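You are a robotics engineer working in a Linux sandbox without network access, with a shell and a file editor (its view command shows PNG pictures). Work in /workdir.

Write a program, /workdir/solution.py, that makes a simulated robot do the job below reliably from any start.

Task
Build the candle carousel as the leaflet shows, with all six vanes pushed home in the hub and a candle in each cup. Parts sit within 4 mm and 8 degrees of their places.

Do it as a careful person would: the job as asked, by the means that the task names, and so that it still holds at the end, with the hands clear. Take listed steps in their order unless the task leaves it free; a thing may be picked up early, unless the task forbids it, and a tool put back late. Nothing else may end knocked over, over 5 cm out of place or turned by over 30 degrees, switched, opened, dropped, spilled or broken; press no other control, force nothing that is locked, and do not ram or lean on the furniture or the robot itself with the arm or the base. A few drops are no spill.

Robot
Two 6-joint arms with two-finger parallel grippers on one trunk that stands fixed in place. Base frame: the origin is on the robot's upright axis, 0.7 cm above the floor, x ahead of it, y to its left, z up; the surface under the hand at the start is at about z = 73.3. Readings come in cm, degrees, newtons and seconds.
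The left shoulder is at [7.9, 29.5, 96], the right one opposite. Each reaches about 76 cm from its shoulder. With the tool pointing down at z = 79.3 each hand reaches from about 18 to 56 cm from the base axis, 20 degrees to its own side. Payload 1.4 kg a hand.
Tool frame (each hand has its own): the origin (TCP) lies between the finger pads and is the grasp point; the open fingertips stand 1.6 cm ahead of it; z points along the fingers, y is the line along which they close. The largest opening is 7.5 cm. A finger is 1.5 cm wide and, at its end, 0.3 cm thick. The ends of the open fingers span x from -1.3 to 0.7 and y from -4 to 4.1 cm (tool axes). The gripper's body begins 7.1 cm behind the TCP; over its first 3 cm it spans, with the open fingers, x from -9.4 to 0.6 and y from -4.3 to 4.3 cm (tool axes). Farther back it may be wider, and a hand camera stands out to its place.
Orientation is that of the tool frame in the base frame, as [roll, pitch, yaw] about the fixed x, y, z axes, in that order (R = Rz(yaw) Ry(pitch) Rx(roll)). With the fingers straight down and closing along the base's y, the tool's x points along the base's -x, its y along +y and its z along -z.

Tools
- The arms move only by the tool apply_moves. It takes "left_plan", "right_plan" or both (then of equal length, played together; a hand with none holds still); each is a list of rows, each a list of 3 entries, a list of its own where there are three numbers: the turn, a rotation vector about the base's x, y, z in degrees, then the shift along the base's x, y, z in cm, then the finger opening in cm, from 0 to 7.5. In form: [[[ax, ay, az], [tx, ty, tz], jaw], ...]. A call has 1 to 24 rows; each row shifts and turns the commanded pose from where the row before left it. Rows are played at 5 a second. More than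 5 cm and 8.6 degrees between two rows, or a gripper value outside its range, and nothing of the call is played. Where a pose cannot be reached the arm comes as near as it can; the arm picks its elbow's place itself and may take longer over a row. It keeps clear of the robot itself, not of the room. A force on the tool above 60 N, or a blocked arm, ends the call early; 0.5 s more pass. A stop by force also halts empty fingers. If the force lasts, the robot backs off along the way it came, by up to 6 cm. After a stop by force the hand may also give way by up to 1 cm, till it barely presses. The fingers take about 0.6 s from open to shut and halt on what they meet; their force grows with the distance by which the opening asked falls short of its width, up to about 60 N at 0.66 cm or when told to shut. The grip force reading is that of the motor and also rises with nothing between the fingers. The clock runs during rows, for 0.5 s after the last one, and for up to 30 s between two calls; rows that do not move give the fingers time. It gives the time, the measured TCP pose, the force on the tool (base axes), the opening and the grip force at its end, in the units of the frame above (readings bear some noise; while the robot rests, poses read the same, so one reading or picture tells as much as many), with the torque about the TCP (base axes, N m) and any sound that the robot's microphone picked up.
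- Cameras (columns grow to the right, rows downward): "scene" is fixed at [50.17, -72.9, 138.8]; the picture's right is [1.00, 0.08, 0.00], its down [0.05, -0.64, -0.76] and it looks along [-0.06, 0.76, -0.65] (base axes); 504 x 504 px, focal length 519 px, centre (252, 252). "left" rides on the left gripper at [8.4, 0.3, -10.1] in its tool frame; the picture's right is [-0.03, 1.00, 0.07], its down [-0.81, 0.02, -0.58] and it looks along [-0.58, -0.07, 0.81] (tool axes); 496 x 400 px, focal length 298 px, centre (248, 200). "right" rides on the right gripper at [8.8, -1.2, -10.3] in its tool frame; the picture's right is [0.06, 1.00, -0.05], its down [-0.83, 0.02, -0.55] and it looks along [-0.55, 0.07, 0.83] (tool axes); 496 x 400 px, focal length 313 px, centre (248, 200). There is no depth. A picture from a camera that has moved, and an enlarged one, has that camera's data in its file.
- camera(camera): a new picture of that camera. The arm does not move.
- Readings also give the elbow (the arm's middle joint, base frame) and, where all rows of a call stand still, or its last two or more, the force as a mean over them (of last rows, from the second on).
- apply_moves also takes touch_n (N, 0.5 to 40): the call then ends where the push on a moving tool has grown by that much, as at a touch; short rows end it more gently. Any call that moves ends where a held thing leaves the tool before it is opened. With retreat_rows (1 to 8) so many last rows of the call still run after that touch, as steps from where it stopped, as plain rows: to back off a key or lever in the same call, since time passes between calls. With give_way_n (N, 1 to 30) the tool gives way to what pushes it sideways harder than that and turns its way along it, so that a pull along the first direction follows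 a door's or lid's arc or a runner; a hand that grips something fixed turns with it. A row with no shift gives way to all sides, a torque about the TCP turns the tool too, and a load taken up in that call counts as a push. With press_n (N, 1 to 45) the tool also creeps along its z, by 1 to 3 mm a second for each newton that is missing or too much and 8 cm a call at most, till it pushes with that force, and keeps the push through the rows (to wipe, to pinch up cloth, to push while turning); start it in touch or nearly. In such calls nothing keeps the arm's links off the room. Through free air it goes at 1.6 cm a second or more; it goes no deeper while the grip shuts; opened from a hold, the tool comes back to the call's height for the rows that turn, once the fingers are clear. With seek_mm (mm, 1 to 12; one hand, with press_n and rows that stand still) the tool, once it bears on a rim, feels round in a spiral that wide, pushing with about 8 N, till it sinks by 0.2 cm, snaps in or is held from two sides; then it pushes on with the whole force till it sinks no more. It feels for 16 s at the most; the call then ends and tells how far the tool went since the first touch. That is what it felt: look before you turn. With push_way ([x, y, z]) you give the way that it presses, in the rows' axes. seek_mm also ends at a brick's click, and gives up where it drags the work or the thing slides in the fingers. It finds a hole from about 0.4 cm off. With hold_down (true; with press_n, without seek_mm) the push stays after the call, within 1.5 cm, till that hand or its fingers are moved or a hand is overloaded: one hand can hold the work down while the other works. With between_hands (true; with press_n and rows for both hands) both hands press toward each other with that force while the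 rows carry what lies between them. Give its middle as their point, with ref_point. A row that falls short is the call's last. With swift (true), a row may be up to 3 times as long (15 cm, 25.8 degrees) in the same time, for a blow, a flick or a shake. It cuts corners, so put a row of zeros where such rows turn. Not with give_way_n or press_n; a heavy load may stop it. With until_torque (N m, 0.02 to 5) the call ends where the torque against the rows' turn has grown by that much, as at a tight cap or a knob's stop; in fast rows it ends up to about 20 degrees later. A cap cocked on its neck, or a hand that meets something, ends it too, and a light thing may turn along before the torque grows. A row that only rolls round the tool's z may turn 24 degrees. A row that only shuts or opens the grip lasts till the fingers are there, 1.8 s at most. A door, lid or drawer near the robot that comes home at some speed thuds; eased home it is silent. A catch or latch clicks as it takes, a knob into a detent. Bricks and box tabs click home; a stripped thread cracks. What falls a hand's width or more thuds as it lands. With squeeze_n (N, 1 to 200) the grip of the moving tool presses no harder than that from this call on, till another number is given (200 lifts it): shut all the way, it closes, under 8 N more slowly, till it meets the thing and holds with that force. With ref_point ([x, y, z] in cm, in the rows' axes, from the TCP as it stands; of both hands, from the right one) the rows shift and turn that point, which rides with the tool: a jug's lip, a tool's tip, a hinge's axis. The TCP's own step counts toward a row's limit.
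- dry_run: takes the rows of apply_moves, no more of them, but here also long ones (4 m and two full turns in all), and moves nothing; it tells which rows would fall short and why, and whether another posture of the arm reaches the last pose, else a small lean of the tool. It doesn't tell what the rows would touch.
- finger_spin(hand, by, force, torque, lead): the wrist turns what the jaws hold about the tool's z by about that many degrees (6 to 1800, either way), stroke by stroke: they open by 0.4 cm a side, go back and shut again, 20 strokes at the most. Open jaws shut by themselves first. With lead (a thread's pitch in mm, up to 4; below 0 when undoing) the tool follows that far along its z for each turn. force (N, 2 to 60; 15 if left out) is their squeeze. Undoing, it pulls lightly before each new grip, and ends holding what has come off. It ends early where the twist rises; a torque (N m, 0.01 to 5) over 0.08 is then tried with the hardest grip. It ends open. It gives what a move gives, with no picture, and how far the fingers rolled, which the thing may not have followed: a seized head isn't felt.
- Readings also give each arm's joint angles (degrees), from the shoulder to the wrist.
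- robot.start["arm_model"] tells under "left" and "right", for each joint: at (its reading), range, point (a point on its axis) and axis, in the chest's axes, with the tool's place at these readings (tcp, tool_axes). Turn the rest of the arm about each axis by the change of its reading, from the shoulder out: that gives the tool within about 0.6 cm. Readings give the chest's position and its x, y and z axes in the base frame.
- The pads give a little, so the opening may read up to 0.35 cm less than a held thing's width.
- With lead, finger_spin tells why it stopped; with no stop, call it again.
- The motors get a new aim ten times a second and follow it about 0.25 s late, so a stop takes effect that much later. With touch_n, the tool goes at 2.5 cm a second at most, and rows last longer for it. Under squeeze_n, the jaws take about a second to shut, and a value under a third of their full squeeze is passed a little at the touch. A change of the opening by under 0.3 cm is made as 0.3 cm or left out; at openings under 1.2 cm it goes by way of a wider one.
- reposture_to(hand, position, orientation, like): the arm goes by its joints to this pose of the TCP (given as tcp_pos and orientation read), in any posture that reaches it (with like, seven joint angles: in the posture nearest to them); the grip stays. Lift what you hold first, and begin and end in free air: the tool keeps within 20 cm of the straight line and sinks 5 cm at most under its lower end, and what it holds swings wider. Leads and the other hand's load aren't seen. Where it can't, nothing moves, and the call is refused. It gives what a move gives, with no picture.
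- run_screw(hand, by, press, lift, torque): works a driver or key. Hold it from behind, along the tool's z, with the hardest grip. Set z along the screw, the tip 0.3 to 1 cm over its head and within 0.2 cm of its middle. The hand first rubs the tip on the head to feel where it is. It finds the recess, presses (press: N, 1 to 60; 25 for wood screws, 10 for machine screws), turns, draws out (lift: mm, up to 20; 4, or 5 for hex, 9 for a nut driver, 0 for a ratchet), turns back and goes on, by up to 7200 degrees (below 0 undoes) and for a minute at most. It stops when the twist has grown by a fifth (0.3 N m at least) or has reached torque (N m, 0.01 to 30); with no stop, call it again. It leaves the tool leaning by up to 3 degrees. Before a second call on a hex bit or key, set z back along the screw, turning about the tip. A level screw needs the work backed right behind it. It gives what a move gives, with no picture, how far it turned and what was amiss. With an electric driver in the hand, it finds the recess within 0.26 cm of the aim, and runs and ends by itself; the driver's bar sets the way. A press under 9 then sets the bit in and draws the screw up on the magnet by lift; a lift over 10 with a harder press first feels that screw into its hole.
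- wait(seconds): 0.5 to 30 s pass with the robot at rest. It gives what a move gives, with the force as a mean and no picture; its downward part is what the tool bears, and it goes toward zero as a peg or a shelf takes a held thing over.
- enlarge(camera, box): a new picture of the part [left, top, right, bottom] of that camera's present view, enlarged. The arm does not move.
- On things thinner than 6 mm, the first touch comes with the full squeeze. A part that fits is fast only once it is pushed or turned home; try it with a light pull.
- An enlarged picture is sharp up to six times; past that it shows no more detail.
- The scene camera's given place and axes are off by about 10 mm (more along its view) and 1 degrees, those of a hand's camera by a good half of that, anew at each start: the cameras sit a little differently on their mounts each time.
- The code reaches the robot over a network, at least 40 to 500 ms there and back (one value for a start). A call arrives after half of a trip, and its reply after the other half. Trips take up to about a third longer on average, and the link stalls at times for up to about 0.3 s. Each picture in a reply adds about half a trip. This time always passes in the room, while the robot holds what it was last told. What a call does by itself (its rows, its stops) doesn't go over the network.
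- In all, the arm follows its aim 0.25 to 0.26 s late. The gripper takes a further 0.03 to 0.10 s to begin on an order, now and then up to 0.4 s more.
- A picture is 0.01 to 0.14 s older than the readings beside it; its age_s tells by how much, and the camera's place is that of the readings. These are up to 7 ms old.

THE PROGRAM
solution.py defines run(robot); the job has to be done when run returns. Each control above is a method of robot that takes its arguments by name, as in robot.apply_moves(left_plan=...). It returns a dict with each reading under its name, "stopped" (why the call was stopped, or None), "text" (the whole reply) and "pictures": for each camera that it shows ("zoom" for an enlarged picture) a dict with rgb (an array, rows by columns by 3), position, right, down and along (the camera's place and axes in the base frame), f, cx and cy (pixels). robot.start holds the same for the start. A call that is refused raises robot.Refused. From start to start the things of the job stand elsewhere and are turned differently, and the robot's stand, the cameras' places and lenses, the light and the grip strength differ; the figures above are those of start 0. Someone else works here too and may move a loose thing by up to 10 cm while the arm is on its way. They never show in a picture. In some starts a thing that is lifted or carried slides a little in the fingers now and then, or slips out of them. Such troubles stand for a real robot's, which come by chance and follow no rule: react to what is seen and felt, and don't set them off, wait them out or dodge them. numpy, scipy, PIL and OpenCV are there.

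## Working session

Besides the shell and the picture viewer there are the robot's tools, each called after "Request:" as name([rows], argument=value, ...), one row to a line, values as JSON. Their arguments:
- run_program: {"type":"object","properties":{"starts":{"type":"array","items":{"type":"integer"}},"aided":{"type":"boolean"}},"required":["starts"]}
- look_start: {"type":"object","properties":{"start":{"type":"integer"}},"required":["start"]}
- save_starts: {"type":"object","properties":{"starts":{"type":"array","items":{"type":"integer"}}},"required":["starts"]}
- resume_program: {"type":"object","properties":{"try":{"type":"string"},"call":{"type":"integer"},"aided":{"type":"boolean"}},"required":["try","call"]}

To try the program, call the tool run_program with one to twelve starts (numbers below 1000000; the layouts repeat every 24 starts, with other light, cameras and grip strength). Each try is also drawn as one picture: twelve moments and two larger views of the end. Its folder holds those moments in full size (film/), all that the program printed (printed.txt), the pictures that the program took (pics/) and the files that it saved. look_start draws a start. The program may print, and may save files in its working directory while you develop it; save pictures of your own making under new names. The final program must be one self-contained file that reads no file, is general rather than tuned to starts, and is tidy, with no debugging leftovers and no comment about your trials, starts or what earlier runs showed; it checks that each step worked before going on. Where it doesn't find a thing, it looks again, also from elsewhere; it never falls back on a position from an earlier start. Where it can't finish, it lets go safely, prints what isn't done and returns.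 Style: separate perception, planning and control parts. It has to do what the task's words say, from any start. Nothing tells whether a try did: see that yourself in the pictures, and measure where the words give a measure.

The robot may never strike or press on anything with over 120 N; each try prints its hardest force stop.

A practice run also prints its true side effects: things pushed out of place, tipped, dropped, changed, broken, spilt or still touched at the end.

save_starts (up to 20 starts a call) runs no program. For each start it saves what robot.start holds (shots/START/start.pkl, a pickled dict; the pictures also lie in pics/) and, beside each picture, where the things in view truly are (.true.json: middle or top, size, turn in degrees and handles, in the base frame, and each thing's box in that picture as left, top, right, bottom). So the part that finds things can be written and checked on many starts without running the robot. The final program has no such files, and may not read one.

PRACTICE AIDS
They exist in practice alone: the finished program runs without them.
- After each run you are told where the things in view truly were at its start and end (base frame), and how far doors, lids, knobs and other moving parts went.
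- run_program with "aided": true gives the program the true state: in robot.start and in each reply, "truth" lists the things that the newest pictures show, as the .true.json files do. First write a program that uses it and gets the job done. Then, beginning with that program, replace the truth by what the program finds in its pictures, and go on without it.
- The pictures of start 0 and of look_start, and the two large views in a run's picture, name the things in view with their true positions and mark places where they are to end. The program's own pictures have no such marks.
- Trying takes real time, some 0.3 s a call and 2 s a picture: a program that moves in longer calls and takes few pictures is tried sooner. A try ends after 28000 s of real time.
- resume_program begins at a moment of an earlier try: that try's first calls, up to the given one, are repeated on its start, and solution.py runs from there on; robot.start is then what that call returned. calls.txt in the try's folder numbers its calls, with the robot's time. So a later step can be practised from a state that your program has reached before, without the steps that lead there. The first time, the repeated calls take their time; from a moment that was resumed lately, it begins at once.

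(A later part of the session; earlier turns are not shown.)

```bash
cd /workdir; cat src/h_eyes.py src/i_plan.py
```

```text
def turns(yaws, *tilts):
    return [rot(yaw * Z) @ rot(tilt) for yaw in yaws for tilt in tilts or [0 * Z]]


@dataclass
class Looks:
    """How to search for a kind of part: a point of it, its paint there, and how it may lie."""
    count: int
    least: float
    anchor: tuple
    paint: int
    usual: list
    fallen: list


LOOKS = {
    "base": Looks(1, 0.6, (0, 0, PLATE_TOP), PLAIN, turns(range(-180, 0, 6)), []),
    "turntable": Looks(1, 0.6, (0, -2.8, 1.5), WHITE, turns(range(0, 360, 25)),
                       turns(range(0, 360, 8), 104 * X, -104 * X)),
    "post": Looks(2, 0.6, (0, 0, 8), RED, turns([0]), turns(range(0, 180, 5), 90 * Y)),
    "hub": Looks(1, 0.7, (1.7, 0, 1.8), RED, turns(range(0, 360, 50)),
                 turns(range(0, 360, 15), -90 * Y, -133 * Y)),
    "bridge": Looks(1, 0.7, (3, 0, 0.6), GREEN, turns(np.arange(0, 360, 8)),
                    turns(np.arange(0, 360, 8), 90 * X)),
    "vane": Looks(6, 0.66, (8, 0, 0), WOOD, turns(range(0, 360, 8), -5 * X, -35 * X), []),
    "candle": Looks(4, 0.8, (0, 0, 2.8), WAX, turns([0]), turns(range(0, 360, 15), 90 * Y)),
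}
TABLE_HEIGHT = 73.3  # as told; only the first guess for the cameras
WORK_AREA = block((16, 76), (-58, 66), (TABLE_HEIGHT, TABLE_HEIGHT + 15))
FIT_NOISE = np.diag([0.015, 0.015, 0.05, 0.25, 0.25, 0.15, 0.002])**2


def surroundings(points, margin):
    return np.vstack([points + margin * way for way in (X, -X, Y, -Y, Z, -Z)])


class Eyes:
    """Takes pictures and brings what they show into the world's estimate."""

    def __init__(self, robot, world):
        self.robot, self.world = robot, world
        self.lenses = {name: View(picture) for name, picture in robot.start["pictures"].items()}

    def _enlarged(self, camera, corner, size):
        box = [int(v) for v in (*corner, *(corner + size))]
        return self.robot.enlarge(camera=camera.kind, box=box)["pictures"]["zoom"]

    def _frame(self, camera, points):
        """Corner and size of the part of a camera's picture that holds the points."""
        lens = self.lenses[camera.kind]
        pixels = np.clip(lens.pixels(apply(inverse(camera.pose), points)), 0, lens.size)
        size = 2 * np.round(lens.size / 2 * np.clip((np.ptp(pixels, axis=0) / lens.size).max(),
                                                    1 / 6, 1))
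        corner = np.round((pixels.min(0) + pixels.max(0) - size) / 2)
        return np.clip(corner, 0, lens.size - size), size

    def snap(self, camera, points=None):
        """A picture of all that a camera sees, or enlarged on some points of the room."""
        whole = np.zeros(2), self.lenses[camera.kind].size
        return View(self._enlarged(camera, *(whole if points is None
                                             else self._frame(camera, points))))

    def panorama(self):
        """The fixed camera's view of the work area, joined from four enlarged pictures."""
        camera = self.world.overview
        corner, size = self._frame(camera, WORK_AREA)
        tiles = [[self._enlarged(camera, corner + size / 2 * (column, row), size / 2)
                  for column in range(2)] for row in range(2)]
        rgb = np.vstack([np.hstack([tile["rgb"] for tile in row]) for row in tiles])
        return View({**tiles[0][0], "rgb": rgb})

    def cover(self, camera, target=None):
        """A test of which points before a camera are hidden by anything but the target."""
        world, into_camera = self.world, inverse(camera.pose)
        bodies = [(*world.model(frame), into_camera @ frame.pose,
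                   0.02 if frame.kind != "tool" else 0.1 if frame is camera.parent else 0.25)
                  for frame in world.parts + [arm.tool for arm in world.arms] if frame is not target]
        balls = np.vstack([np.c_[apply(into_camera, centres), radii][radii > 3]
                           for centres, radii in (arm.balls(arm.q, arm.opening) for arm in world.arms
                                                  if camera is not arm.camera)])

        def behind(points, centres, radii):
            along = np.clip(unit(points) @ centres.T, 0, length(points)[:, None])
            return length(along[..., None] * unit(points)[:, None] - centres) < radii

        def hidden(points):
            covered = behind(points, balls[:, :3], balls[:, 3]).any(1)
            for shape, scale, place, grow in bodies:
                middle = apply(place, [scale * shape.middle])
                near = ~covered & behind(points, middle, scale * shape.radius + grow)[:, 0]
                if near.any():
                    inward = inverse(place)
                    covered[near] = shape.hides(apply(inward, points[near]) / scale,
                                                inward[:3, 3] / scale, grow)
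            return covered

        return hidden

    def _matcher(self, view, camera, part):
        shape, scale = self.world.model(part)
        relative, spread = self.world.belief.relation(part, camera)
        return Matcher(view, shape, relative, scale, spread, self.cover(camera, part))

    def _fit(self, view, camera, part):
        fit = self._matcher(view, camera, part).best()
        return fit if fit and fit.support >= 25 else None

    def match(self, view, camera, part, strays=False):
        """True if the view shows the part, False if it should but doesn't, None if it can't."""
        fit = self._fit(view, camera, part)
        if fit is None:
            return None
        if strays and (fit.merit < 0.7 or fit.surprise > 22) and self.regain(
                view, camera, part, [part.pose], max(fit.merit + 0.12, 0.66)):
            return True
        if fit.merit > 0.5:
            self.world.belief.absorb(part, camera, fit, FIT_NOISE)
        return bool(fit.merit > 0.5)

    def regain(self, view, camera, part, places, least=0.62, enough=1.0):
        """Seek a part about other poses in the room, and keep the best one if it is convincing."""
        belief = self.world.belief
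        spread, best = belief.spread, (least, None, part.local, belief.spread)
        for place in places:
            if best[0] < enough:
                part.local, belief.spread = inverse(part.parent.pose) @ place, spread.copy()
                belief.loosen(part, (0.7, 0.7, 0.7, 8, 8, 8) if part.parent.kind == "tool"
                              else resting_doubt(part.kind), apply(part.local, SHAPES[part.kind].middle))
                fit = self._fit(view, camera, part)
                if fit and fit.credit > best[0]:
                    best = fit.credit, fit, part.local, belief.spread
        _, fit, part.local, belief.spread = best
        if fit:
            belief.absorb(part, camera, fit, FIT_NOISE)
        return fit is not None

    def look(self, camera, *parts, margin=1.5):
        """Take one picture of the parts and tell for each whether it was seen."""
        shown = [self.world.points(part, self._matcher(self.lenses[camera.kind], camera, part)
                                   .visible(np.zeros(7), 100)[0]) for part in parts]
        if max(map(len, shown)) < 25:
            return [None] * len(parts)
        view = self.snap(camera, surroundings(np.vstack(shown), margin))
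        return [self.match(view, camera, part, part.parent in (camera.parent, self.world.board))
                for part in parts]

    def locate_camera(self, arm, views):
        """Find how the camera sits on the hand, from views of the fingers at several openings."""
        belief = self.world.belief

        def matcher(view, opening):
            relative, spread = belief.relation(arm.tool, arm.camera)
            return Matcher(view, hand_shape(opening), relative, 1.0, spread)

        shifts = block(*[np.arange(-2.7, 2.7, 0.14)] * 3)
        shifts = shifts[length(shifts) < 2.8]
        score = sum(matcher(view.halved, opening).scores(shifts) for view, opening in views)
        belief.fade(arm.camera, arm.camera.local @ shift(*-shifts[score.argmax()]),
                    (0.3, 0.3, 0.3, 0.5, 0.5, 0.5))
        for view, opening in views:
            fit = matcher(view, opening).best()
            if fit and fit.merit > 0.5:
                belief.absorb(arm.tool, arm.camera, fit, FIT_NOISE)

    def guesses(self, view, camera, kind, rotations, hidden):
        """Poses in the room at which the view roughly shows such a part, the likeliest first."""
        world, looks, shape = self.world, LOOKS[kind], SHAPES[kind]
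        eye, axes, scale = camera.pose[:3, 3], camera.pose[:3, :3], world.scale
        floor = world.board.pose[2, 3] if world.board else TABLE_HEIGHT + BOARD_THICKNESS
        rays = view.rays(view.seeds(looks.paint, 1 + (kind in ("base", "vane")), 5)) @ axes.T
        rays, found = rays[unit(rays)[:, 2] < -0.3], []

        @lru_cache
        def cells(height):
            spots = eye + rays * (height - eye[2]) / rays[:, 2:]
            spots = spots[np.all((spots > WORK_AREA[0]) & (spots < WORK_AREA[-1]), 1)]
            spots = spots[~hidden((spots - eye) @ axes)] if len(spots) else spots
            cell = np.round(spots[:, :2] / (0.3 * (eye[2] - floor))) @ (1, 1000)
            return [spots[cell == key] for key in np.unique(cell)]

        for rotation in rotations:
            anchor = scale * rotation @ looks.anchor
            height = floor + anchor[2] - scale * (shape.corners @ rotation[2]).min()
            for spots in cells(round(height, 1)):
                guess = inverse(camera.pose) @ pose(rotation, spots.mean(0) - anchor)
                score = Matcher(view, shape, guess, scale, np.eye(7)).scores(
                    (spots - spots.mean(0)) @ axes)
                for _ in range(min(looks.count, 3) if len(rotations) > 1 else 8):
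                    best = score.argmax()
                    found.append((score[best], pose(rotation, spots[best] - anchor)))
                    score[length(spots - spots[best]) < 1.5] = 0
        return [place for score, place in sorted(found, key=lambda f: -f[0]) if score > 0.1]

    def search(self, view, camera, kind, rotations, strict=True):
        """Fits of parts of a kind anywhere in a view, the best first."""
        world, shape = self.world, SHAPES[kind]
        hidden = self.cover(camera, world.base)
        root = np.zeros((7, 7))
        root[:6, :6] = carry(np.zeros(3), camera.pose[:3, :3].T) * resting_doubt(kind)
        root[6, 6] = np.sqrt(world.belief.spread[0, 0])
        tried, fits = [], []
        for place in self.guesses(view.halved, camera, kind, rotations, hidden):
            middle = apply(place, shape.middle)
            if len(tried) < 6 + 4 * LOOKS[kind].count and sum(
                    length(middle - other) < 1.5 for other in tried) < 2:
                tried.append(middle)
                matcher = Matcher(view, shape, inverse(camera.pose) @ place, world.scale,
                                  root @ root.T, hidden)
                fits += filter(None, [matcher.refine(np.zeros(7), (5, 3, 3))])
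        fits = sorted((fit for fit in fits if fit.credit > strict * LOOKS[kind].least),
                      key=lambda fit: -fit.credit)
        middles = np.array([apply(fit.relative, shape.middle) for fit in fits])
        return [fit for i, fit in enumerate(fits) if np.all(length(middles[:i] - middles[i]) > 1)]

    def missing(self):
        return [kind for kind, looks in LOOKS.items() if len(self.world.of_kind(kind)) < looks.count]

    def discover(self, view, camera):
        """Add to the world those missing parts that a view shows."""
        world = self.world
        for fallen, (kind, looks) in itertools.product((False, True), LOOKS.items()):
            if kind not in self.missing() or not (world.board or kind == "base"):
                continue
            for fit in self.search(view, camera, kind, looks.fallen if fallen else looks.usual):
                if kind in self.missing() and self._unexplained(camera, kind, fit):
                    part = self._enter(kind, camera.pose @ fit.relative)
                    self.match(view, camera, part)
                    self.vet(camera, part)

    def review(self, camera, seek=True):
        """Check the loose parts against all that a camera sees, and seek the missing ones there."""
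        world = self.world
        view = self.panorama() if camera is world.overview else self.snap(camera)
        for part in world.of_kind("base") + world.loose():
            if self.match(view, camera, part) is False:
                self.vet(camera, part)
        if seek:
            self.discover(view, camera)
        if world.board:
            self.match(view, camera, world.board)

    def vet(self, camera, part):
        """Forget a loose part unless an enlarged picture bears it out, one way round or the other."""
        world, middle = self.world, self.world.middle(part)
        view = self.snap(camera, surroundings(world.points(part, SHAPES[part.kind].corners), 1.5))
        if part is world.base:
            self.match(view, camera, part)
        elif not self.regain(view, camera, part, [part.pose, turn(180 * Z, middle) @ part.pose],
                             LOOKS[part.kind].least):
            world.forget(part)

    def find_in_hand(self, arm, part):
        """Whether a hand's camera sees the part in the fingers, be it swung round in them."""
        swings = sorted(range(-90, 91, 15), key=abs)
        places = [part.pose @ turn(angle * X) for angle in swings[:9] if part.kind == "vane"]
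        places += [arm.tool.pose @ turn(angle * Y, arm.grasp.pinch) @ part.local for angle in swings]
        places += [part.pose @ shift(*step) for step in surroundings(np.zeros(3), 1.8)]
        return self.regain(self.snap(arm.camera), arm.camera, part, places, enough=0.85)

    def find_turns(self, view, camera):
        """Find how far the turntable and the hub with its vanes have turned in the carousel."""
        world = self.world
        for kind, period in (("turntable", 120), ("hub", 60)):
            for part in [part for part in world.of_kind(kind) if part.parent in world.parts]:
                self.regain(view, camera, part,
                            [part.pose @ turn(angle * Z) for angle in range(-period // 2, period // 2, 10)])
        vanes = [vane for vane in world.of_kind("vane") if vane.parent.kind == "hub"]
        if vanes:
            hub = vanes[0].parent

            def merit(local):
                hub.local = local
                fits = [self._fit(view, camera, vane) for vane in vanes]
                return sum(fit.merit if fit else 0.5 for fit in fits)

            hub.local = max([hub.local @ turn(angle * Z) for angle in range(0, 360, 60)], key=merit)

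    def find_base(self, camera):
        """Whether a camera sees the base, be it in another place."""
        world = self.world
        seen = self.look(camera, world.base)[0]
        if seen is False:
            view = self.snap(camera, world.points(world.base, block((-23, 23), (-23, 23), (0,))))
            places = [camera.pose @ fit.relative
                      for fit in self.search(view, camera, "base", LOOKS["base"].usual, False)[:3]]
            return bool(places) and self.regain(view, camera, world.base, places)
        return seen

    def _unexplained(self, camera, kind, fit):
        """Whether a fit lies on pixels that no known part accounts for."""
        shape = SHAPES[kind]
        inner = self.world.scale * (shape.middle + 0.8 * (shape.cloud[::3] - shape.middle))
        return self.cover(camera, self.world.base)(2 * apply(fit.relative, inner)).mean() < 0.6

    def _enter(self, kind, place):
        world = self.world
        doubt = resting_doubt(kind)
        if world.board is None:
            level_place = pose(rot(heading(place[:3, 0]) * Z), place[:3, 3])
            world.board = world.belief.add(Frame("board", None, level_place),
                                           (5, 5, 1.5, 0.1, 0.1, 5))
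            doubt = (0.3, 0.3, 0.01, 0.01, 0.01, 1)
        part = Frame(kind, world.board, inverse(world.board.pose) @ place)
        world.parts.append(world.belief.add(part, doubt))
        if kind == "base":
            world.base = part
        return part


def resting_doubt(kind):
    """How far the pose of a part that lies about may be from a rough guess."""
    tilt = {"vane": 12, "bridge": 8, "base": 0.1}.get(kind, 2)
    return np.array([0.7, 0.7, 0.7, tilt, tilt, 6])


# ----------------------------------------------------------------------------------------
# Planning: clearances, routes, viewpoints and grasps.
# ----------------------------------------------------------------------------------------

class Trouble(Exception):
    """A step did not work out."""


class Space:
    """What one arm, with whatever it holds, has to keep clear of.

    `beside` is the other arm's posture, or None if that arm will make way."""

    def __init__(self, world, arm, opening, beside, without=()):
        self.world, self.arm, self.opening = world, arm, opening
        held, other = world.held_by(arm), world.other(arm)
        clouds = [world.points(part, SHAPES[part.kind].cloud) for part in world.parts
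                  if part is not held and part not in without]
        self.guard = None if beside is None else other.guard(beside)
        if beside is not None:
            centres, radii = other.balls(beside, other.opening)
            clouds += [centres + np.outer(radii, way) for way in unit(block(*[(-1, 0, 1)] * 3))]
        self.tree = cKDTree(np.vstack(clouds))
        self.load = np.zeros((0, 3))
        if held and held not in without:
            self.load = apply(held.local, world.scale * thinned(SHAPES[held.kind].cloud, 0.8))

    def clearance(self, q):
        """Three gaps for each posture: to things, to the table's level and to the other arm."""
        world = self.world
        centres, radii = self.arm.balls(q, self.opening)
        centres = np.concatenate([centres, apply(self.arm.tool_at(q), self.load)], -2)
        radii = np.r_[radii, np.zeros(len(self.load))]
        on_board = apply(inverse(world.board.pose), centres)
        gaps = world.scale * SHAPES["board"].distance(on_board / world.scale) + 0.45 * (radii < 1)
        for which, reach in ((radii < 1.5, 3.5), (radii >= 1.5, 8)):
            gaps[:, which] = np.minimum(gaps[:, which],
                                        self.tree.query(centres[:, which], 1, 0.03, 2, reach)[0])
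        things = ((gaps - radii) * np.where(radii < 1.5, 1, 0.7)).min(1)
        apart = spacing(*self.arm.guard(q), *self.guard) if self.guard else np.full(len(q), 9.0)
        return np.minimum(np.c_[things, (on_board[..., 2] - radii).min(1) / 3.5, apart / 2], 2.3)

    def strain(self, tools, least=0.5):
        """A cost for each tool pose: infinite where it is out of reach or touches something."""
        q = self.arm.joints_for(tools)
        cost, gaps = self.arm.awkwardness(q), np.zeros((len(q), 3))
        lowest = apply(tools, [(-9, 0, -7), self.arm.camera.local[:3, 3]])[..., 2].min(1)
        hopeful = np.isfinite(cost) & (lowest > self.world.board.pose[2, 3])
        if hopeful.any():
            gaps[hopeful] = self.clearance(q[hopeful])
        gaps = np.minimum(gaps[:, 0], gaps[:, 2] + 0.3)
        return np.where(gaps > least, cost + 4 * np.maximum(1.3 - gaps, 0)**2
                        + 20 * np.maximum(0.5 - gaps, 0), np.inf)

    def _waypoints(self, start, goal):
        kinematics, nodes = self.arm.kinematics, [start, goal]
        for share, up, back in itertools.product((0, 1, 0.3, 0.7), (0, 3, 7, 12, 19, 27, 36),
                                                 (0, 4, 10, 18, 28)):
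            q = start + share * (goal - start)
            nodes.append(kinematics.solve(shift(*up * Z - back * level(q[0])) @ kinematics.forward(q)))
        low, high = kinematics.limits.T
        return np.vstack([nodes[:2], np.clip(nodes[2:], low + (4, 4, 20, 4, 4, 4), high - 4)])

    def route(self, goal, margin=2.0):
        """Postures that lead from the present one to the goal, away from all things."""
        if self.arm.room(goal) < 0:
            raise Trouble(f"the {self.arm.side} arm does not reach")
        nodes = self._waypoints(self.arm.q, goal)
        ends = self.clearance(nodes[:2])

        def passable(q):
            ramp = ends - 0.15 * abs(ends) - 0.25 + 0.1 * travel(q[:, None] - nodes[:2])[..., None]
            return np.all(self.clearance(q) > np.minimum(ramp.min(1), margin), 1)

        usable = passable(nodes) | (np.arange(len(nodes)) < 2)
        cost = (travel(nodes[:, None] - nodes) + 2) * np.outer(usable, usable)
        checked = set()
        for _ in range(600):
            before = dijkstra(cost, indices=1, return_predecessors=True)[1]
            if before[0] < 0:
                break
            way = [0]
            while way[-1] != 1:
                way.append(before[way[-1]])
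            for a, b in set(zip(way, way[1:])) - checked:
                checked.add((a, b))
                if not all(passable(np.linspace(nodes[a], nodes[b], int(cost[a, b] / step) + 3)[1:-1])
                           .all() for step in (6, 1)):
                    cost[[a, b]] *= 1.03
                    cost[:, [a, b]] *= 1.03
                    cost[a, b] = cost[b, a] = 0
            if cost[way[:-1], way[1:]].all():
                return nodes[way[1:]]
        if margin > 0.5:
            return self.route(goal, margin / 2.2)
        raise Trouble(f"the {self.arm.side} arm finds no free way")


def travel(change):
    """Roughly how far the hand moves when the joints change by so much."""
    change = np.asarray(change)
    return length(np.concatenate([change[..., [0, 4, 5]] * (0.8, 0.35, 0.2),
                                  np.cumsum(change[..., 1:4], -1) * 0.45], -1))


def viewpoint(world, arm, target, aside, elevation, distance):
    """A free posture from which the hand's camera sees the target about as asked, or None."""
    changes = block((0, -15, 15, -35, 35), (0, -10, 10, -22, 22), (0, -5, 5, 11, 18))
    tools = []
    for yaw, down, far in changes + (arm.bearing(target) + aside, elevation, distance):
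        sight = pointing(target, yaw, 90 - down)[:3, 2]
        tools.append(pointing(target - far * sight, yaw, 66 - down) @ shift(*-arm.camera.local[:3, 3]))
    space = Space(world, arm, 7.5, world.other(arm).q)
    cost = space.strain(np.array(tools), 2.0) + length(changes / (15, 10, 5))
    return arm.joints_for(tools[cost.argmin()]) if np.isfinite(cost.min()) else None


def parked(arm):
    return arm.kinematics.solve(pointing((26, 55 * arm.outward, 106), 50 * arm.outward, 25))


def crowded(world, arm, q):
    """Whether the other arm stands in the way of any of some postures."""
    other = world.other(arm)
    return (np.any(spacing(*arm.guard(q), *other.guard(other.q)) < 4)
            or np.any(spacing(*arm.balls(q, 7.5), *other.balls(other.q, other.opening)) < 3))
```

```bash
cd /workdir; cat src/i_tasks.py src/j_drive.py
```

```text
def spins(axis, step):
    return np.array([turn(angle * axis) for angle in range(0, 360, step)])


# The turns of a part that leave it just as well in its seat.
ROUND = spins(Z, 12)
SYMMETRIES = {"turntable": ROUND, "candle": ROUND, "post": ROUND, "hub": ROUND,
              "bridge": spins(Z, 180), "vane": spins(X, 180)}


@dataclass(eq=False)
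class Seat:
    """Where a part belongs, at unit size: its pose on the host, how deep it goes in, and the
    way in, in the part's axes."""
    kind: str
    host: str
    local: np.ndarray
    depth: float
    way: np.ndarray
    part: Frame = None
    done: bool = False

    def home(self, world):
        host = world.of_kind(self.host)[0]
        return host.pose @ pose(self.local[:3, :3], world.scale * self.local[:3, 3])

    def direction(self, world):
        return self.home(world)[:3, :3] @ self.way

    def nearest(self, world, place):
        """Of the equally good poses in the seat, the one turned least from the given pose."""
        symmetries = SYMMETRIES[self.kind]
        homes = self.home(world) @ symmetries
        home = homes[length(rotvec(inverse(homes) @ place)).argmin()]
        return home @ turn(rotvec(inverse(home) @ place) * Z) if symmetries is ROUND else home

    def errors(self, world, part):
        """How far a part is short of home, how far beside the way in, and how far askew."""
        error, way = gap(part.pose, self.nearest(world, part.pose)), self.direction(world)
        return np.array([error[:3] @ way, length(np.cross(error[:3], way)), length(error[3:])])

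    def engages(self, world, part):
        return np.all(np.abs(self.errors(world, part)) < (min(self.depth, 1.3) - 0.45, 0.4, 8))

    def holds(self, world, part):
        return np.all(np.abs(self.errors(world, part)) < (0.3, 0.35, 6))


def leaflet():
    """The seats in the order of the leaflet."""
    foot = PLATE_TOP - POST_SHOULDERS[0]
    return [
        Seat("turntable", "base", shift(z=TURNTABLE_REST), PIN_TOP - TURNTABLE_REST, -Z),
        *(Seat("candle", "base", shift(*cup + CUP_FLOOR * Z), CUP_TOP - CUP_FLOOR, -Z)
          for cup in CUPS[[3, 1, 2, 0]]),
        *(Seat("post", "base", shift(x, 0, foot), POST_SHOULDERS[0], -Z)
          for x in (POST_SPACING, -POST_SPACING)),
        Seat("bridge", "base", shift(z=foot + POST_SHOULDERS[1]), 5.5, -Z),
        Seat("hub", "turntable", shift(z=SHAFT_TOP - HUB_BORE), HUB_BORE, -Z),
        *(Seat("vane", "hub", side @ shift(HUB_FLAT - TENON, 0, HUB_THICKNESS / 2), TENON, -X)
          for side in spins(Z, 60)),
    ]


@dataclass(eq=False)
class Hold:
    """A way to pinch a part: the spot, the width there, how far the fingertips may reach past it,
    and the tool's least, best and greatest tilt. Unless `facing` turns it, the tool comes from
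    above and closes along y. A hold with `sides` of its own is not fit for seating the part."""
    spot: tuple
    width: float
    depths: tuple
    tilts: tuple
    cost: float = 0.0
    facing: np.ndarray = None
    sides: np.ndarray = None

    def grasps(self, kind, scale, plays=(2.2,)):
        least, best, most = self.tilts
        for depth, tilt in itertools.product(self.depths, range(least, most + 1, 5)):
            pinch = np.array([0.1 - 0.36 * depth, 0, 1.68 - 0.93 * depth])
            local = (SYMMETRIES[kind] if self.sides is None else self.sides) @ (
                pose(self.facing, scale * np.array(self.spot)) @ pointing(0, 0, tilt) @ shift(*-pinch))
            cost = (self.cost + min(((tilt - best) / 30)**2, abs(tilt - best) / 30)
                    + 4 * (max(self.depths) - depth))
            for play in plays:
                yield Grasp(self, local, pinch, scale * self.width, play, cost + 2 * (2.2 / play - 1))


@dataclass(eq=False)
class Grasp:
    """The tool's pose in a part's frame (a stack of poses until one is chosen), the pinched point
    of the tool, the width there, and by how much more the fingers are open before."""
    hold: Hold
    local: np.ndarray
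    pinch: np.ndarray
    width: float
    play: float
    cost: float

    @property
    def opening(self):
        return min(self.width + self.play, 7.5)


LOW = (0.2, 0.45, 0.9)
HOLDS = {
    "turntable": [Hold((0, 0, 15), 0.56, (1.2,), (-10, 20, 90)),
                  Hold((0, 0, 9), 1.44, (1.2,), (-110, 20, 110), 1)],
    "candle": [Hold((0, 0, 3.3), 1.74, (0.6, 1.2), (-60, 20, 70)),
               Hold((0, 0, 1), 1.74, (0.6,), (90, 180, 270), sides=ROUND)],
    "post": [Hold((0, 0, 13), 1.64, (1.2,), (-10, 20, 90)),
             Hold((0, 0, 8), 1.6, (0.6, 1.2), (-100, 20, 100), 2)],
    "bridge": [*(Hold((x, 0, 0.55), 2.49, LOW[:2], (-10, 20, 45), cost)
                 for x, cost in ((0, 0), (-3.5, 1), (3.5, 2))),
               *(Hold((x, -0.4, 0.55), 1.15, (1.2,), (-20, 10, 40), 0, rot(90 * X) @ rot(yaw * Z))
                 for x in (-3.3, 3.3) for yaw in (0, 180))],
    "hub": [Hold((0, 0, 3.83), 1.56, (0.7,), (-100, 20, 100)),
            Hold((0, 0, 1.13), 5, (1.2,), (-180, 180, 180), 1, rot(30 * Z), spins(Z, 60))],
    "vane": [Hold((9.05, 0, 0), 0.12, (1.2,), (10, 15, 20), 0, rot(117 * X) @ rot(90 * Y)),
             *(Hold((x, 0, 0), 1.25, LOW, tilts, cost + abs(x - 2.75), rot(yaw * Z), spins(X, 15))
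               for x in (2.75, 1.8, 3.3)
               for yaw, tilts, cost in ((180, (-25, 5, 40), 0), (0, (-20, 5, 60), 0.5)))],
}
# The mounted hub is steadied by two of its flats, between the vanes and near their plane.
STEADYING = Hold(1.05 * level(210) + 1.58 * Z, 5, (0.3,), (65, 65, 65), 0, rot(30 * Z), spins(Z, 60))
RELAY_COST, STAGING_COST = 4.0, 7.0


def staleness(world, tools):
    """A cost for tool poses like those that were already tried in vain for the present step."""
    cost = np.zeros(len(tools))
    for tried in world.tried:
        change = inverse(tried) @ tools
        cost += 2 * np.exp(-(length(change[:, :3, 3]) / 4)**2 - (length(rotvec(change)) / 25)**2)
    return cost


def plan_pick(space, part, grasp):
    """The cost of picking a part up with one of a stack of grasps, and the best of them."""
    arm, tools = space.arm, part.pose @ grasp.local
    cost = 12 * tools[:, 2, 1]**2 + arm.awkwardness(arm.joints_for(shift(z=5) @ tools)) / 4
    hopeful = cost < 5
    if not hopeful.any():
        return np.inf, grasp
    cost[hopeful] += space.strain(tools[hopeful], 0.2) + staleness(space.world, tools[hopeful])
    if part.kind == "vane":
        cost += 8 * (grasp.local[:, 1, 1] * grasp.local[:, 2, 1])**2  # across the stem's corners
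    cost[~hopeful] = np.inf
    return cost.min(), replace(grasp, local=grasp.local[cost.argmin()])


def plan_home(world, arm, part, grasp, seat):
    """The cost of seating a part from above with a grasp, and the part's best pose in the seat."""
    space = Space(world, arm, grasp.width + 1.2, None, [part])
    homes = seat.home(world) @ SYMMETRIES[part.kind]
    tools, cost = homes @ grasp.local, np.zeros(len(homes))
    for stage in (shift(z=seat.depth + 1.5) @ tools, tools, tools @ shift(z=-4)):
        usable = np.isfinite(cost)
        if usable.any():
            cost[usable] = np.maximum(cost[usable], 1.5 * space.strain(stage[usable]))
    return cost.min(), homes[(cost + staleness(world, tools)).argmin()]


@dataclass
class Station:
    """Tool poses for pushing a vane in: where its hand waits, and where the other holds the hub;
    and the heading of the socket between them."""
    standby: np.ndarray
    steady: np.ndarray
    facing: float


def plan_station(world, arm, grasp):
    """The cost of pushing a vane home with a grasp, and the station at which both arms' joints
    give least under that push."""
    holder, centre = world.other(arm), world.of_kind("hub")[0].pose[:3, 3]
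    steadying = next(STEADYING.grasps("hub", world.scale)).local[0 if arm.outward < 0 else -1]
    socket = world.scale * np.array([HUB_FLAT, 0, HUB_THICKNESS / 2])
    best = np.inf, None
    for facing, twin in itertools.product(arm.outward * np.arange(90, 166, 5), SYMMETRIES["vane"]):
        hub = pose(rot(facing * Z), centre)
        pushing, steady = hub @ shift(*socket) @ twin @ grasp.local, hub @ steadying
        standby, cost = shift(*4 * level(facing) + 5 * Z) @ pushing, 0.0
        for each, tool in ((arm, pushing), (arm, standby), (holder, steady)):
            q = each.joints_for(tool)
            give = deflection(each, q, apply(inverse(tool) @ hub, socket), 40 * level(facing))
            cost += each.awkwardness(q) / 2 + (np.abs(give).max() / 20)**4
        cost += 0.3 * (pushing[2, 0] < 0)
        if cost < best[0]:
            best = cost, Station(standby, steady, facing)
    return best


def plan_stroke(world, holder, station, seats):
    """The grasp on the hub and the turn toward the station that bring one of the seats round to
    it, or else nearer; and that seat, if any."""
    hub, grasp = world.of_kind("hub")[0], next(STEADYING.grasps("hub", world.scale))
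    strokes = []
    for local in grasp.local:
        angle = wrap(heading(station.steady[:3, 1]) - heading((hub.pose @ local)[:3, 1]))
        if -14 < -holder.outward * angle < 76:
            come = [seat for seat in seats
                    if abs(wrap(heading(-seat.direction(world)) + angle - station.facing)) < 20]
            strokes.append((replace(grasp, local=local), angle, next(iter(come), None)))
    return min(strokes, key=lambda stroke: abs(stroke[1]) if stroke[2] else 360 - abs(stroke[1]))


def plan_meeting(world, giver, part, given, grasp):
    """Where one hand, holding a part as `given`, can pass it to the other: the giver's posture and
    the taker's grasp, or None."""
    taker, height = world.other(giver), world.board.pose[2, 3]
    sides = grasp.local[::len(grasp.local) // 10 + 1]
    own, other = giver.hand(given.opening), taker.hand(grasp.opening)
    sides = sides[spacing(apply(given.local, own[:, :3]), own[:, 3],
                          apply(sides, other[:, :3]), other[:, 3]) > 0.5]
    if not len(sides):
        return None
    places = np.array([shift(*at) for at in block((28, 36, 44), range(-24, 25, 12), (13, 22, 32))])
    tools = np.vstack(places[:, None] @ [
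        pointing(height * Z, -giver.outward * yaw, tilt) @ turn(spin * Z)
        for yaw, tilt, spin in block(range(0, 121, 30), (15, 35, 55, 80), range(0, 360, 20))])
    q = giver.joints_for(tools)
    tools, q = tools[giver.room(q) > 10], q[giver.room(q) > 10]
    p, back = (taker.joints_for(tools[:, None] @ inverse(given.local) @ sides @ shift(z=-step))
               for step in (0, 5))
    cost = giver.awkwardness(q) + travel(q - giver.q) / 40 + (tools[:, 2, 3] - height) / 15
    cost = (cost + staleness(world, tools))[:, None] + np.maximum(taker.awkwardness(p), taker.awkwardness(back))
    cost += travel(p - taker.q) / 40
    order = np.argsort(cost.ravel())[:min(np.isfinite(cost).sum(), 1500)]
    i, k = np.unravel_index(order, cost.shape)
    apart = np.flatnonzero(spacing(*giver.guard(q[i]), *taker.guard(p[i, k])) > 3.5)
    spaces = Space(world, giver, given.opening, None), Space(world, taker, grasp.opening, None, [part])
    for n in apart[:300]:
        postures = q[i[n], None], np.array([p[i[n], k[n]], back[i[n], k[n]]])
        if all(space.clearance(some).min() > 2 for space, some in zip(spaces, postures)):
            return q[i[n]], replace(grasp, local=sides[k[n]])
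    return None


@dataclass
class Fetch:
    """Which hand takes which part how, and the grasps with which the other is to take it over.
    A staged part is only put down where the other hand reaches it."""
    cost: float
    part: Frame
    arm: Arm
    grasp: Grasp
    relay: Grasp = None
    staged: bool = False


def cheapest(options):
    """The best plan. Each option yields ever higher bounds on its cost, and at last its plan."""
    queue = [(next(option), n, option) for n, option in enumerate(options)]
    heapq.heapify(queue)
    while queue and np.isfinite(queue[0][0]):
        _, n, option = queue[0]
        outcome = next(option)
        if not np.isscalar(outcome):
            return outcome
        heapq.heapreplace(queue, (outcome, n, option))
    return None


def plan_fetch(world, parts, seat):
    """The cheapest way to get one of the parts into a hand that can seat it."""
    holds = HOLDS[seat.kind]
    spaces = cache(lambda arm, opening: Space(world, arm, opening, None))
    picks = cache(lambda arm, part, grasp: plan_pick(spaces(arm, grasp.opening), part, grasp))

    def seating(arm, part, grasp):
        if seat.kind == "vane":
            return plan_station(world, arm, grasp)[0]
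        return plan_home(world, arm, part, grasp, seat)[0]

    @cache
    def taking_over(arm, grasp):
        return seating(arm, parts[0], replace(grasp, local=grasp.local[0]))

    def option(part, arm, grasp, relay):
        cost = grasp.cost + (RELAY_COST + relay.cost if relay else 0)
        yield cost
        if relay:
            cost += taking_over(world.other(arm), relay)
            yield cost
        if part.parent is not arm.tool:
            more, grasp = picks(arm, part, grasp)
            cost += more
            yield cost
        if not relay:
            cost += seating(arm, part, grasp)
        yield np.inf if relay and not plan_meeting(world, arm, part, grasp, relay) else cost
        yield Fetch(cost, part, arm, grasp, relay)

    def staging(part, arm, grasp):
        cost = grasp.cost + STAGING_COST
        yield cost
        cost += min(taking_over(world.other(arm), relay) for relay in relays)
        yield cost
        more, grasp = picks(arm, part, grasp)
        yield cost + more
        yield Fetch(cost + more, part, arm, grasp, staged=True)

    starts = [(part, arm, replace(arm.grasp, local=inverse(part.local)))
              for part in parts for arm in world.arms if part.parent is arm.tool]
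    starts = starts or list(itertools.product(parts, world.arms, [
        grasp for hold in holds for grasp in hold.grasps(seat.kind, world.scale, (2.2, 1.3, 0.7))]))
    relays = [grasp for hold in holds if hold.sides is None and not seat.part
              for grasp in hold.grasps(seat.kind, world.scale) if grasp.cost < 3]
    options = [option(part, arm, grasp, relay) for part, arm, grasp in starts
               for relay in relays + [None] * (grasp.hold.sides is None)]
    options += [staging(part, arm, grasp) for part, arm, grasp in starts
                if part in world.loose() and part.kind != "vane"
                and remoteness(world.other(arm), world.middle(part)) > 3]
    plan = cheapest(options)
    if plan is None:
        raise Trouble(f"there is no way to grasp a {seat.kind}")
    return plan


def remoteness(arm, points):
    """By how much points on the board lie beyond an arm's easy reach."""
    return np.maximum(length((points - arm.kinematics.shoulder)[..., :2]) - 52, 0)


def plan_rest(world, arm, part):
    """A tool pose that sets a held part on a free place of the board, best where both arms reach."""
    space, shape = Space(world, arm, arm.opening + 1.5, None), SHAPES[part.kind]
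    spots = apply(world.board.pose, block(range(-32, 33, 3), (-14, -10, -6, -2), (0.1,)))
    unfit = (np.maximum(shape.radius + 3 - space.tree.query(spots)[0], 0)
             + sum(remoteness(each, spots) for each in world.arms) / 2)
    twins = SYMMETRIES[part.kind][::len(SYMMETRIES[part.kind]) // 8 + 1]
    tools, costs = [], []
    for yaw, lean in block(range(0, 360, 30), (0, -25, -45, 90)):
        rotation = rot(yaw * Z) @ rot((lean + 90 * (part.kind == "post")) * Y)
        foot = world.scale * np.r_[(rotation @ shape.middle)[:2], (shape.corners @ rotation[2]).min()]
        for twin, n in itertools.product(twins, np.argsort(unfit)[:10]):
            tools.append(pose(rotation, spots[n] - foot) @ twin @ inverse(part.local))
            costs.append(abs(lean) / 5 + unfit[n])
    costs += space.strain(np.array(tools), 0.3)
    if not np.isfinite(costs.min()):
        raise Trouble(f"there is no place to put the {part.kind} down")
    return tools[costs.argmin()]


# ----------------------------------------------------------------------------------------
# Control: the joints are springs with friction, so all commands are worked out per joint.
# ----------------------------------------------------------------------------------------

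FRICTION = np.array([0.25, 1.15, 0.85, 0.85, 0.6, 0.55])  # degrees by which a joint trails
FINEST = np.array([0.25, 0.25, 0.25, 0.07, 0.07, 0.15])  # the least step worth trying
FLEX = 0.075  # the share of a joint's lead by which its link bends besides
MOST_LEAD = 24.0  # beyond this, the robot takes the arm for blocked


def eased(count):
    """Shares of a way, up to the whole, that start and end gently."""
    return (1 - np.cos(np.linspace(0, np.pi, count + 1)[1:])) / 2


class Servo:
    """Commands one arm and keeps track of how far its joints trail the command."""

    def __init__(self, robot, world, arm):
        self.robot, self.world, self.arm = robot, world, arm
        self.sent = arm.kinematics.forward(arm.q)
        self.jaw = 7.5
        self.lead = np.array([-FRICTION, FRICTION])  # going down, going up

    @property
    def slack(self):
        """The lead at which the joints push neither way."""
        return self.lead.mean(0)

    def lead_for(self, direction):
        return self.slack + direction * (self.lead[1] - self.lead[0]) / 2

    def rows(self, commands):
        low, high = self.arm.kinematics.limits.T
        rows = []
        for q in np.clip(commands, low + (0.5, 0.5, 8, 0.5, 0.5, 0.5), high - 0.5):
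            step = gap(self.sent, self.arm.kinematics.forward(q))
            step /= max(1, length(step[:3]) / 4.9, length(step[3:]) / 8.5)
            self.sent = nudge(self.sent, step)
            rows.append([step[3:].tolist(), step[:3].tolist(), float(self.jaw)])
        return rows

    def play(self, commands, partner=None, **options):
        """Send joint commands; `partner` is the other servo with as many commands of its own."""
        plans = [(self, commands)] + [partner] * bool(partner)
        for first in range(0, len(commands), 24):
            sent = {servo: servo.sent for servo, _ in plans}
            rows = {f"{servo.arm.side}_plan": servo.rows(plan[first:first + 24])
                    for servo, plan in plans}
            try:
                reply = self.robot.apply_moves(**rows, **options)
            except self.robot.Refused as refusal:
                for servo in sent:
                    servo.sent = sent[servo]
                raise Trouble(f"a move was refused ({refusal})") from refusal
            stopped = reply["stopped"] or "out of reach" in reply["text"]
            for arm in self.world.arms:
                arm.flex = arm.flex * (not stopped)
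                arm.read(reply)
            if stopped:
                for servo, _ in plans:
                    servo.sent = servo.arm.kinematics.forward(servo.arm.q + servo.slack)
                raise Trouble(f"the {self.arm.side} arm was stopped on its way")

    def grip(self, opening, **options):
        self.jaw = opening
        self.play([self.arm.q + self.slack] * 4, **options)

    def glide(self, postures, pace=3.0):
        """Move through free air by way of the postures, at most `pace` cm in a row."""
        path = [self.arm.q]
        for q in postures:
            change = q - path[-1]
            count = max(travel(change) / pace, length([change[1:4].sum(), *change[[0, 4, 5]]]) / 6)
            path += list(path[-1] + np.outer(eased(int(1.4 * count) + 1), change))
        self.follow(path[1:])
        for joint in np.flatnonzero(np.abs(change) > 1.2):
            self.lead[int(change[joint] > 0), joint] += 0.3 * np.clip((q - self.arm.q)[joint], -2, 2)

    def follow(self, path):
        """Pass through one posture in each row."""
        trailing, commands = self.arm.q, []
        for q in (*path, path[-1], path[-1]):
            trailing = np.clip(trailing, q - 0.1, q + 0.1)
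            commands.append(q + self.lead_for((q - trailing) / 0.1))
        self.play(commands + [path[-1] + self.slack])

    def straight(self, tool, pace=1.0):
        """Move the tool to a nearby pose."""
        self.glide([self.arm.joints_for(tool)], pace)

    def jacobian(self, point):
        return self.arm.kinematics.jacobian(self.arm.q + self.arm.linkage.offsets, point)

    def steer(self, goal, point, weights, tries=10):
        """Tap the joints along until the weighted error of a point of the tool is under one."""
        boost = np.ones(6)
        for _ in range(tries):
            error = weights @ gap(self.arm.tool.pose @ shift(*point), goal @ shift(*point))
            if length(error) < 1:
                return True
            slopes, used = weights @ self.jacobian(point), np.ones(6)
            for _ in range(3):
                a = slopes * used
                change = np.linalg.solve(a.T @ a + np.diag((4 * FINEST)**2), a.T @ error)
                used = np.abs(change) > FINEST
            if not used.any() or boost.max() > 1.9:
                return not used.any()
            before, way = self.arm.q, np.sign(change) * used
            tap = before + 1.5 * change * used + self.lead_for(1.15 * boost * way)
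            self.play([tap, tap, before + change * used + self.slack])
            share = (self.arm.q - before)[used] / change[used]
            boost[used] *= 1 + 0.15 * np.clip(1 - share, -1.5, 1)
        return False

    def strength(self, point, way):
        """The greatest force that a point of the tool can exert in a direction."""
        return MOST_LEAD / np.abs(deflection(self.arm, self.arm.q, point, way)).max()

    def pushing(self, tool, point, force, shake, rows=8):
        """Commands that aim at a pose and bear on it with a force, shaking off the friction."""
        load = deflection(self.arm, self.arm.q, point, force)
        self.arm.flex = FLEX * load
        start = self.arm.kinematics.solve(self.sent)
        end = self.arm.joints_for(tool) + self.arm.flex + load + self.slack
        k = np.arange(1, rows + 1)[:, None]
        wobble = np.sin(np.radians(90 * k + np.array([45, 45, 225, 135, 45, 135]))) * 2**0.5
        ramp = np.minimum(k / (0.6 * rows), 1)
        return [*(start + (end - start) * ramp + shake * FRICTION * wobble), end]
```

```bash
cd /workdir; cat tools/dev.py tools/mk.sh exp/whole.py tools/sm.sh tools/lg.sh tools/mocks.sh tools/sub.py; ls tools exp
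```

```text
# dev harness: exec'd after the sources inside module 'sol'
import pickle, time, os, sys, traceback
np.set_printoptions(precision=2,suppress=True,linewidth=220)
exec(open('/workdir/tools/draw.py').read())
LOG=open('log.txt','w',buffering=1); T0=time.time(); os.makedirs('o',exist_ok=True); os.makedirs('ck',exist_ok=True)
class G: credits=[]; dump=0.62; fit=None; n=0; truth=None; last=None; view=None; job=None; wait=0; saved=0; width={}; mock=None
def log(*a): print('%d %ds'%(G.n,time.time()-T0),*a,file=LOG)
class Proxy:
    def __init__(s,r): s.__dict__['r']=r
    def __reduce__(s): return (getproxy,())
    def __getattr__(s,k):
        v=getattr(s.r,k)
        if k in('start','Refused'): return v
        def f(**kw):
            t=time.time(); r=v(**kw); G.n+=1; G.wait+=time.time()-t
            if r.get('truth'):
                G.truth=[t for t in G.truth or [] if not any(u['name']==t['name'] and length(np.subtract(u['centre'],t['centre']))<1 for u in r['truth'])]+r['truth']
            if k=='apply_moves':
                G.last=r
                extra=[l for l in r['text'].split('\n') if l and not l.startswith(('time','left_','right_','chest','left joints','right joints','stops so far'))]
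                if extra or r['stopped']: log('  TEXT',r['stopped'],extra)
            return r
        return f
def getproxy(): return G.proxy
def hook(cls,name):
    def deco(f):
        old=getattr(cls,name) if isinstance(cls,type) else cls[name]
        new=lambda *a,**k: f(old,*a,**k)
        setattr(cls,name,new) if isinstance(cls,type) else cls.__setitem__(name,new)
    return deco
def flush():
    if G.view: cv2.imwrite('o/%04d_%s.jpg'%tuple(G.view[:2]),G.view[3],[1,88]); G.view=None
@hook(Matcher,'best')
def _(old,s,*a,**k):
    G.fit=old(s,*a,**k); G.prior=s.relative; G.credits=G.credits[-9:]+[round(float(G.fit.credit),2) if G.fit else 0]; return G.fit
@hook(Eyes,'match')
def _(old,s,view,cam,part,*a,**k):
    pk=None if G.mock else pickle.dumps((s.world,cam,part)); G.fit=None
    r=old(s,view,cam,part,*a,**k); f=G.fit
    if f and f.support>=25 and (f.merit<G.dump and (part.kind=='tool' or f.relative[2,3]<30)): pickle.dump((pk,dict(png=cv2.imencode('.png',view.rgb)[1],f=view.f,cx=view.centre[0]+.5,cy=view.centre[1]+.5)),open('ck/m%04d_%s.pkl'%(G.n,part.kind),'wb'))
    if not G.view or G.view[2] is not view: flush(); G.view=[G.n,cam.kind,view,np.ascontiguousarray(view.rgb[:,:,::-1])]
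    draw(s,view,cam,[part],(0,255,0) if r else (255,0,255),G.view[3])
    if f: log('    see',cam.kind,part.kind,r,'q%.2f n%d s%.0f'%(f.quality,f.support,f.surprise),gap(G.prior,f.relative))
    return r
@hook(Eyes,'discover')
def _(old,s,view,cam,*a,**k):
    pickle.dump((s.world,dict(rgb=view.rgb,f=view.f,cx=view.centre[0]+.5,cy=view.centre[1]+.5),cam,a,k),open('ck/disc%04d.pkl'%G.n,'wb'))
    r=old(s,view,cam,*a,**k); log('discover',cam.kind,len(s.world.parts),'missing',[k for k in LOOKS for _ in range(LOOKS[k].count-len(s.world.of_kind(k)))]); return r
@hook(Eyes,'locate_camera')
def _(old,s,arm,views):
    m=arm.camera.local; r=old(s,arm,views); log('mount',arm.side,gap(m,arm.camera.local),'q%.2f'%G.fit.quality); return r
@hook(Servo,'steer')
def _(old,s,goal,point,w,*a,**k):
    e=lambda: gap(s.arm.tool.pose@shift(*point),goal@shift(*point)); e0=e(); n=G.n; r=old(s,goal,point,w,*a,**k)
    log('   steer',G.n-n,r,'%.1f->%.1f'%(length(w@e0),length(w@e())),e()); return r
@hook(Servo,'glide')
def _(old,s,qs,*a,**k):
    r=old(s,qs,*a,**k); log('   glide',s.arm.side,len(qs),s.arm.tool.pose[:3,3],'q',s.arm.q.round(),'err',qs[-1]-s.arm.q); return r
@hook(Servo,'grip')
def _(old,s,o,**k):
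    r=old(s,o,**k); log('   grip',round(o,2),s.arm.opening,G.last[s.arm.side+'_grasp_force']); return r
@hook(Hands,'close_on')
def _(old,s,arm,part,g,*a,**k):
    G.width[arm]=g.width; T=part.pose@g.local; log(' TAKE',arm.side,part.kind,s.world.middle(part),'cost %.1f'%g.cost,'tilt %.0f'%angle_between(T[:3,2],-Z),'yaw %.0f'%(heading(T[:3,1])-90),np.array(g.hold.spot),g.pinch); return old(s,arm,part,g,*a,**k)
@hook(globals(),'plan_fetch')
def _(old,*a):
    t=time.time(); r=old(*a); log(' PLAN %.1f'%r.cost,r.arm.side,'relay',r.relay and r.relay.hold.spot,'%.1fs'%(time.time()-t)); return r
@hook(Eyes,'regain')
def _(old,s,view,cam,part,*a,**k):
    f=G.fit; p=part.pose; r=old(s,view,cam,part,*a,**k); log('    regain',cam.kind,part.kind,r,'from %.2f'%f.merit if f else '',gap(p,part.pose) if r else ''); G.fit=G.fit if r else f; return r
@hook(Eyes,'vet')
def _(old,s,cam,part):
    G.fit=None; r=old(s,cam,part); log('    vet',cam.kind,part.kind,part in s.world.parts,'lying'*bool(abs(part.pose[2,2])<.5),G.credits[-2:]); return r
@hook(World,'forget')
def _(old,s,part):
    log('  FORGET',part.kind,s.middle(part)); return old(s,part)
@hook(Job,'step')
def _(old,s):
    seat=s.next_seat(); checkpoint(s,'before '+(seat.kind if seat else 'end'))
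    try: return old(s)
    except Trouble as t: log('TROUBLE',t,[f.name for f in traceback.extract_tb(t.__traceback__) if f.name!='_']); raise
@hook(Job,'take_stock')
def _(old,s,thorough):
    checkpoint(s,'stock')
    try: return old(s,thorough)
    except Trouble as t: log('TROUBLE',t,[f.name for f in traceback.extract_tb(t.__traceback__) if f.name!='_']); raise
def whole(robot,resume=None,stock=False):
    j=begin(robot,resume)
    if not resume: j.wake(); j.survey(); truth_check(j)
    if stock: j.take_stock(False)
    j.build(); j.withdraw(); u=[s.kind for s in j.seats if not s.done]; log('RESULT',u or 'built'); print(u or 'built')
def report(s,what,part,h):
    log('  *',part.kind,what,gap(h,part.pose),'base',s.world.base.local[:2,3],'F',G.last['left_ft_force'],G.last['right_ft_force'])
Hands.report=report
Frame.astray=False; Arm.flex=np.zeros(6); Arm.grasp=None; Job.vane_force=8
def checkpoint(job,tag,extra=None):
    if G.mock: return log('CHECKPOINT',tag)
    for e in job.eyes.lenses.values(): e.__dict__.pop('halved',None)
    lenses=job.eyes.lenses; job.eyes.lenses={k:dict(rgb=v.rgb,f=v.f,cx=v.centre[0]+.5,cy=v.centre[1]+.5) for k,v in lenses.items()}
    pickle.dump((job,extra),open('ck/%04d.pkl'%G.n,'wb')); job.eyes.lenses=lenses; log('CHECKPOINT',tag,'scale %.4f'%job.world.scale)
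def truth_check(job):
    out=[]
    for p in job.world.parts:
        c=[np.array(x['centre'])-job.world.middle(p) for x in G.truth or [] if kind_of(x['name'])==p.kind]
        if c: out.append('%s%s'%(p.kind[:2],min(c,key=length).round(1)))
    log('truth-est',' '.join(out))
def begin(robot,resume=None):
    G.proxy=Proxy(robot)
    if resume:
        G.job,extra=pickle.load(open('/workdir/runs/%s/ck/%04d.pkl'%resume,'rb')); G.n=resume[1]
        G.job.eyes.lenses={k:View(v) for k,v in G.job.eyes.lenses.items()}; G.extra=extra
        for a in G.job.world.arms: a.outward=np.sign(a.kinematics.shoulder[1])
        G.job.world.__dict__.setdefault('tried',[])
        G.last={'left_ft_force':0,'right_ft_force':0}
    else: G.job=Job(G.proxy)
    return G.job
def devrun(robot):
    try: experiment(robot)
    except Exception: log(traceback.format_exc()); print(traceback.format_exc()[-300:])
    flush(); log('END cpu %.0f wait %.0f'%(time.process_time(),G.wait))
#!/bin/bash
# usage: mk.sh watchdog_seconds experiment.py  -> dev solution.py
cd /workdir; mkdir -p build; f=build/sol_$(date +%H%M%S).py
cat src/*.py tools/dev.py $2 > $f; python -m py_compile $f || exit 1
(echo "WATCH=$1"; cat tools/watchdog.py; cat <<F
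import os,sys,types
os.environ['OMP_NUM_THREADS']=os.environ['OPENBLAS_NUM_THREADS']='1'
m=types.ModuleType('sol'); sys.modules['sol']=m
exec(compile(open('/workdir/$f').read(),'/workdir/$f','exec'),m.__dict__)
run=m.devrun
F
) > solution.py
cp $f build/last.py
def experiment(robot):
    whole(robot)
#!/bin/bash
# usage: sm.sh run from to : one line per step
awk -v a=${2:-0} -v b=${3:-99999} '$1>=a && $1<=b' /workdir/runs/$1/log.txt | grep -E "\* [a-z]+ (pushed|released)|TROUBLE|TAKE|CHECKPOINT before|grip 0 |RESULT|FORGET|TEXT" | sed -E 's/^([0-9]+) [0-9]+s +/\1 /; s/\[.(step|take_stock).*//; s/ +/ /g; s/\[ /[/g; s/ \]/]/g; s/^[0-9]+ \* [a-z]+ pushed ([0-9]+) \[([-0-9.]+) .*/\1N:\2/; s/\] \[.*/]/; s/^[0-9]+ \* [a-z]+ released/rel/; s/^([0-9]+) CHECKPOINT before ([a-z]+).*/--\1 \2/; s/cost [0-9.]+ //; s/ (yaw -?[0-9]+) .*/ \1/; s/^[0-9]+ grip 0 ([0-9.]+) .*/g\1/; s/TAKE (.)[a-z]+ /\1:/; s/\.[0-9]+([] ].*tilt)/\1/; s/\.[0-9]+([] ].*tilt)/\1/; s/ tilt / t/; s/ yaw / y/' | tr '\n' ';' | sed 's/--/\n/g' | cut -c1-420; echo
#!/bin/bash
# usage: lg.sh run from to [regex-exclude]   compact log between call numbers
awk -v a=$2 -v b=$3 '$1>=a && $1<=b' /workdir/runs/$1/log.txt | sed -E 's/^([0-9]+) [0-9]+s +/\1 /; s/ base \[[^]]*\] F.*//; s/ +/ /g; s/\[ /[/g; s/ \]/]/g; s/ err \[.*//' | grep -vE "${4:-^$}" | cut -c1-170
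#!/bin/bash
# usage: mocks.sh run/ [run/call ...]  : whole job on the kinematic mock from checkpoints
cd /workdir; cat src/*.py tools/dev.py exp/m1.py > build/mock.py
export OMP_NUM_THREADS=1 OPENBLAS_NUM_THREADS=1
printf '%s\n' "$@" | xargs -P2 -I{} bash -c 'CK={} timeout 280 python tools/mock.py /workdir/build/mock.py 2>&1 | sort | uniq -c | tr -s " \n" " " | cut -c1-400 | sed "s#^#{}#"; echo' | grep .
def sub(p,a,b,n=1):
    p='/workdir/'+p; s=open(p).read(); assert a in s,(p,a); open(p,'w').write(s.replace(a,b) if n==0 else s.replace(a,b,n))
def cut(p,a,b,new):
    """replace from marker a up to (not including) marker b (None = end)"""
    p='/workdir/'+p; s=open(p).read(); i=s.index(a); k=len(s) if b is None else s.index(b,i); open(p,'w').write(s[:i]+new+s[k:])
exp:
m1.py
survey.py
whole.py

tools:
cams.py
common.py
dev.py
devarm.py
draw.py
fit2.py
fitdims.py
fitfinger.py
kin1.py
kin2.py
lg.sh
mk.sh
mock.py
mocks.sh
mont.py
ov.sh
params.py
pre.py
sm.sh
sub.py
tab.py
testdet.py
view.py
watchdog.py
```

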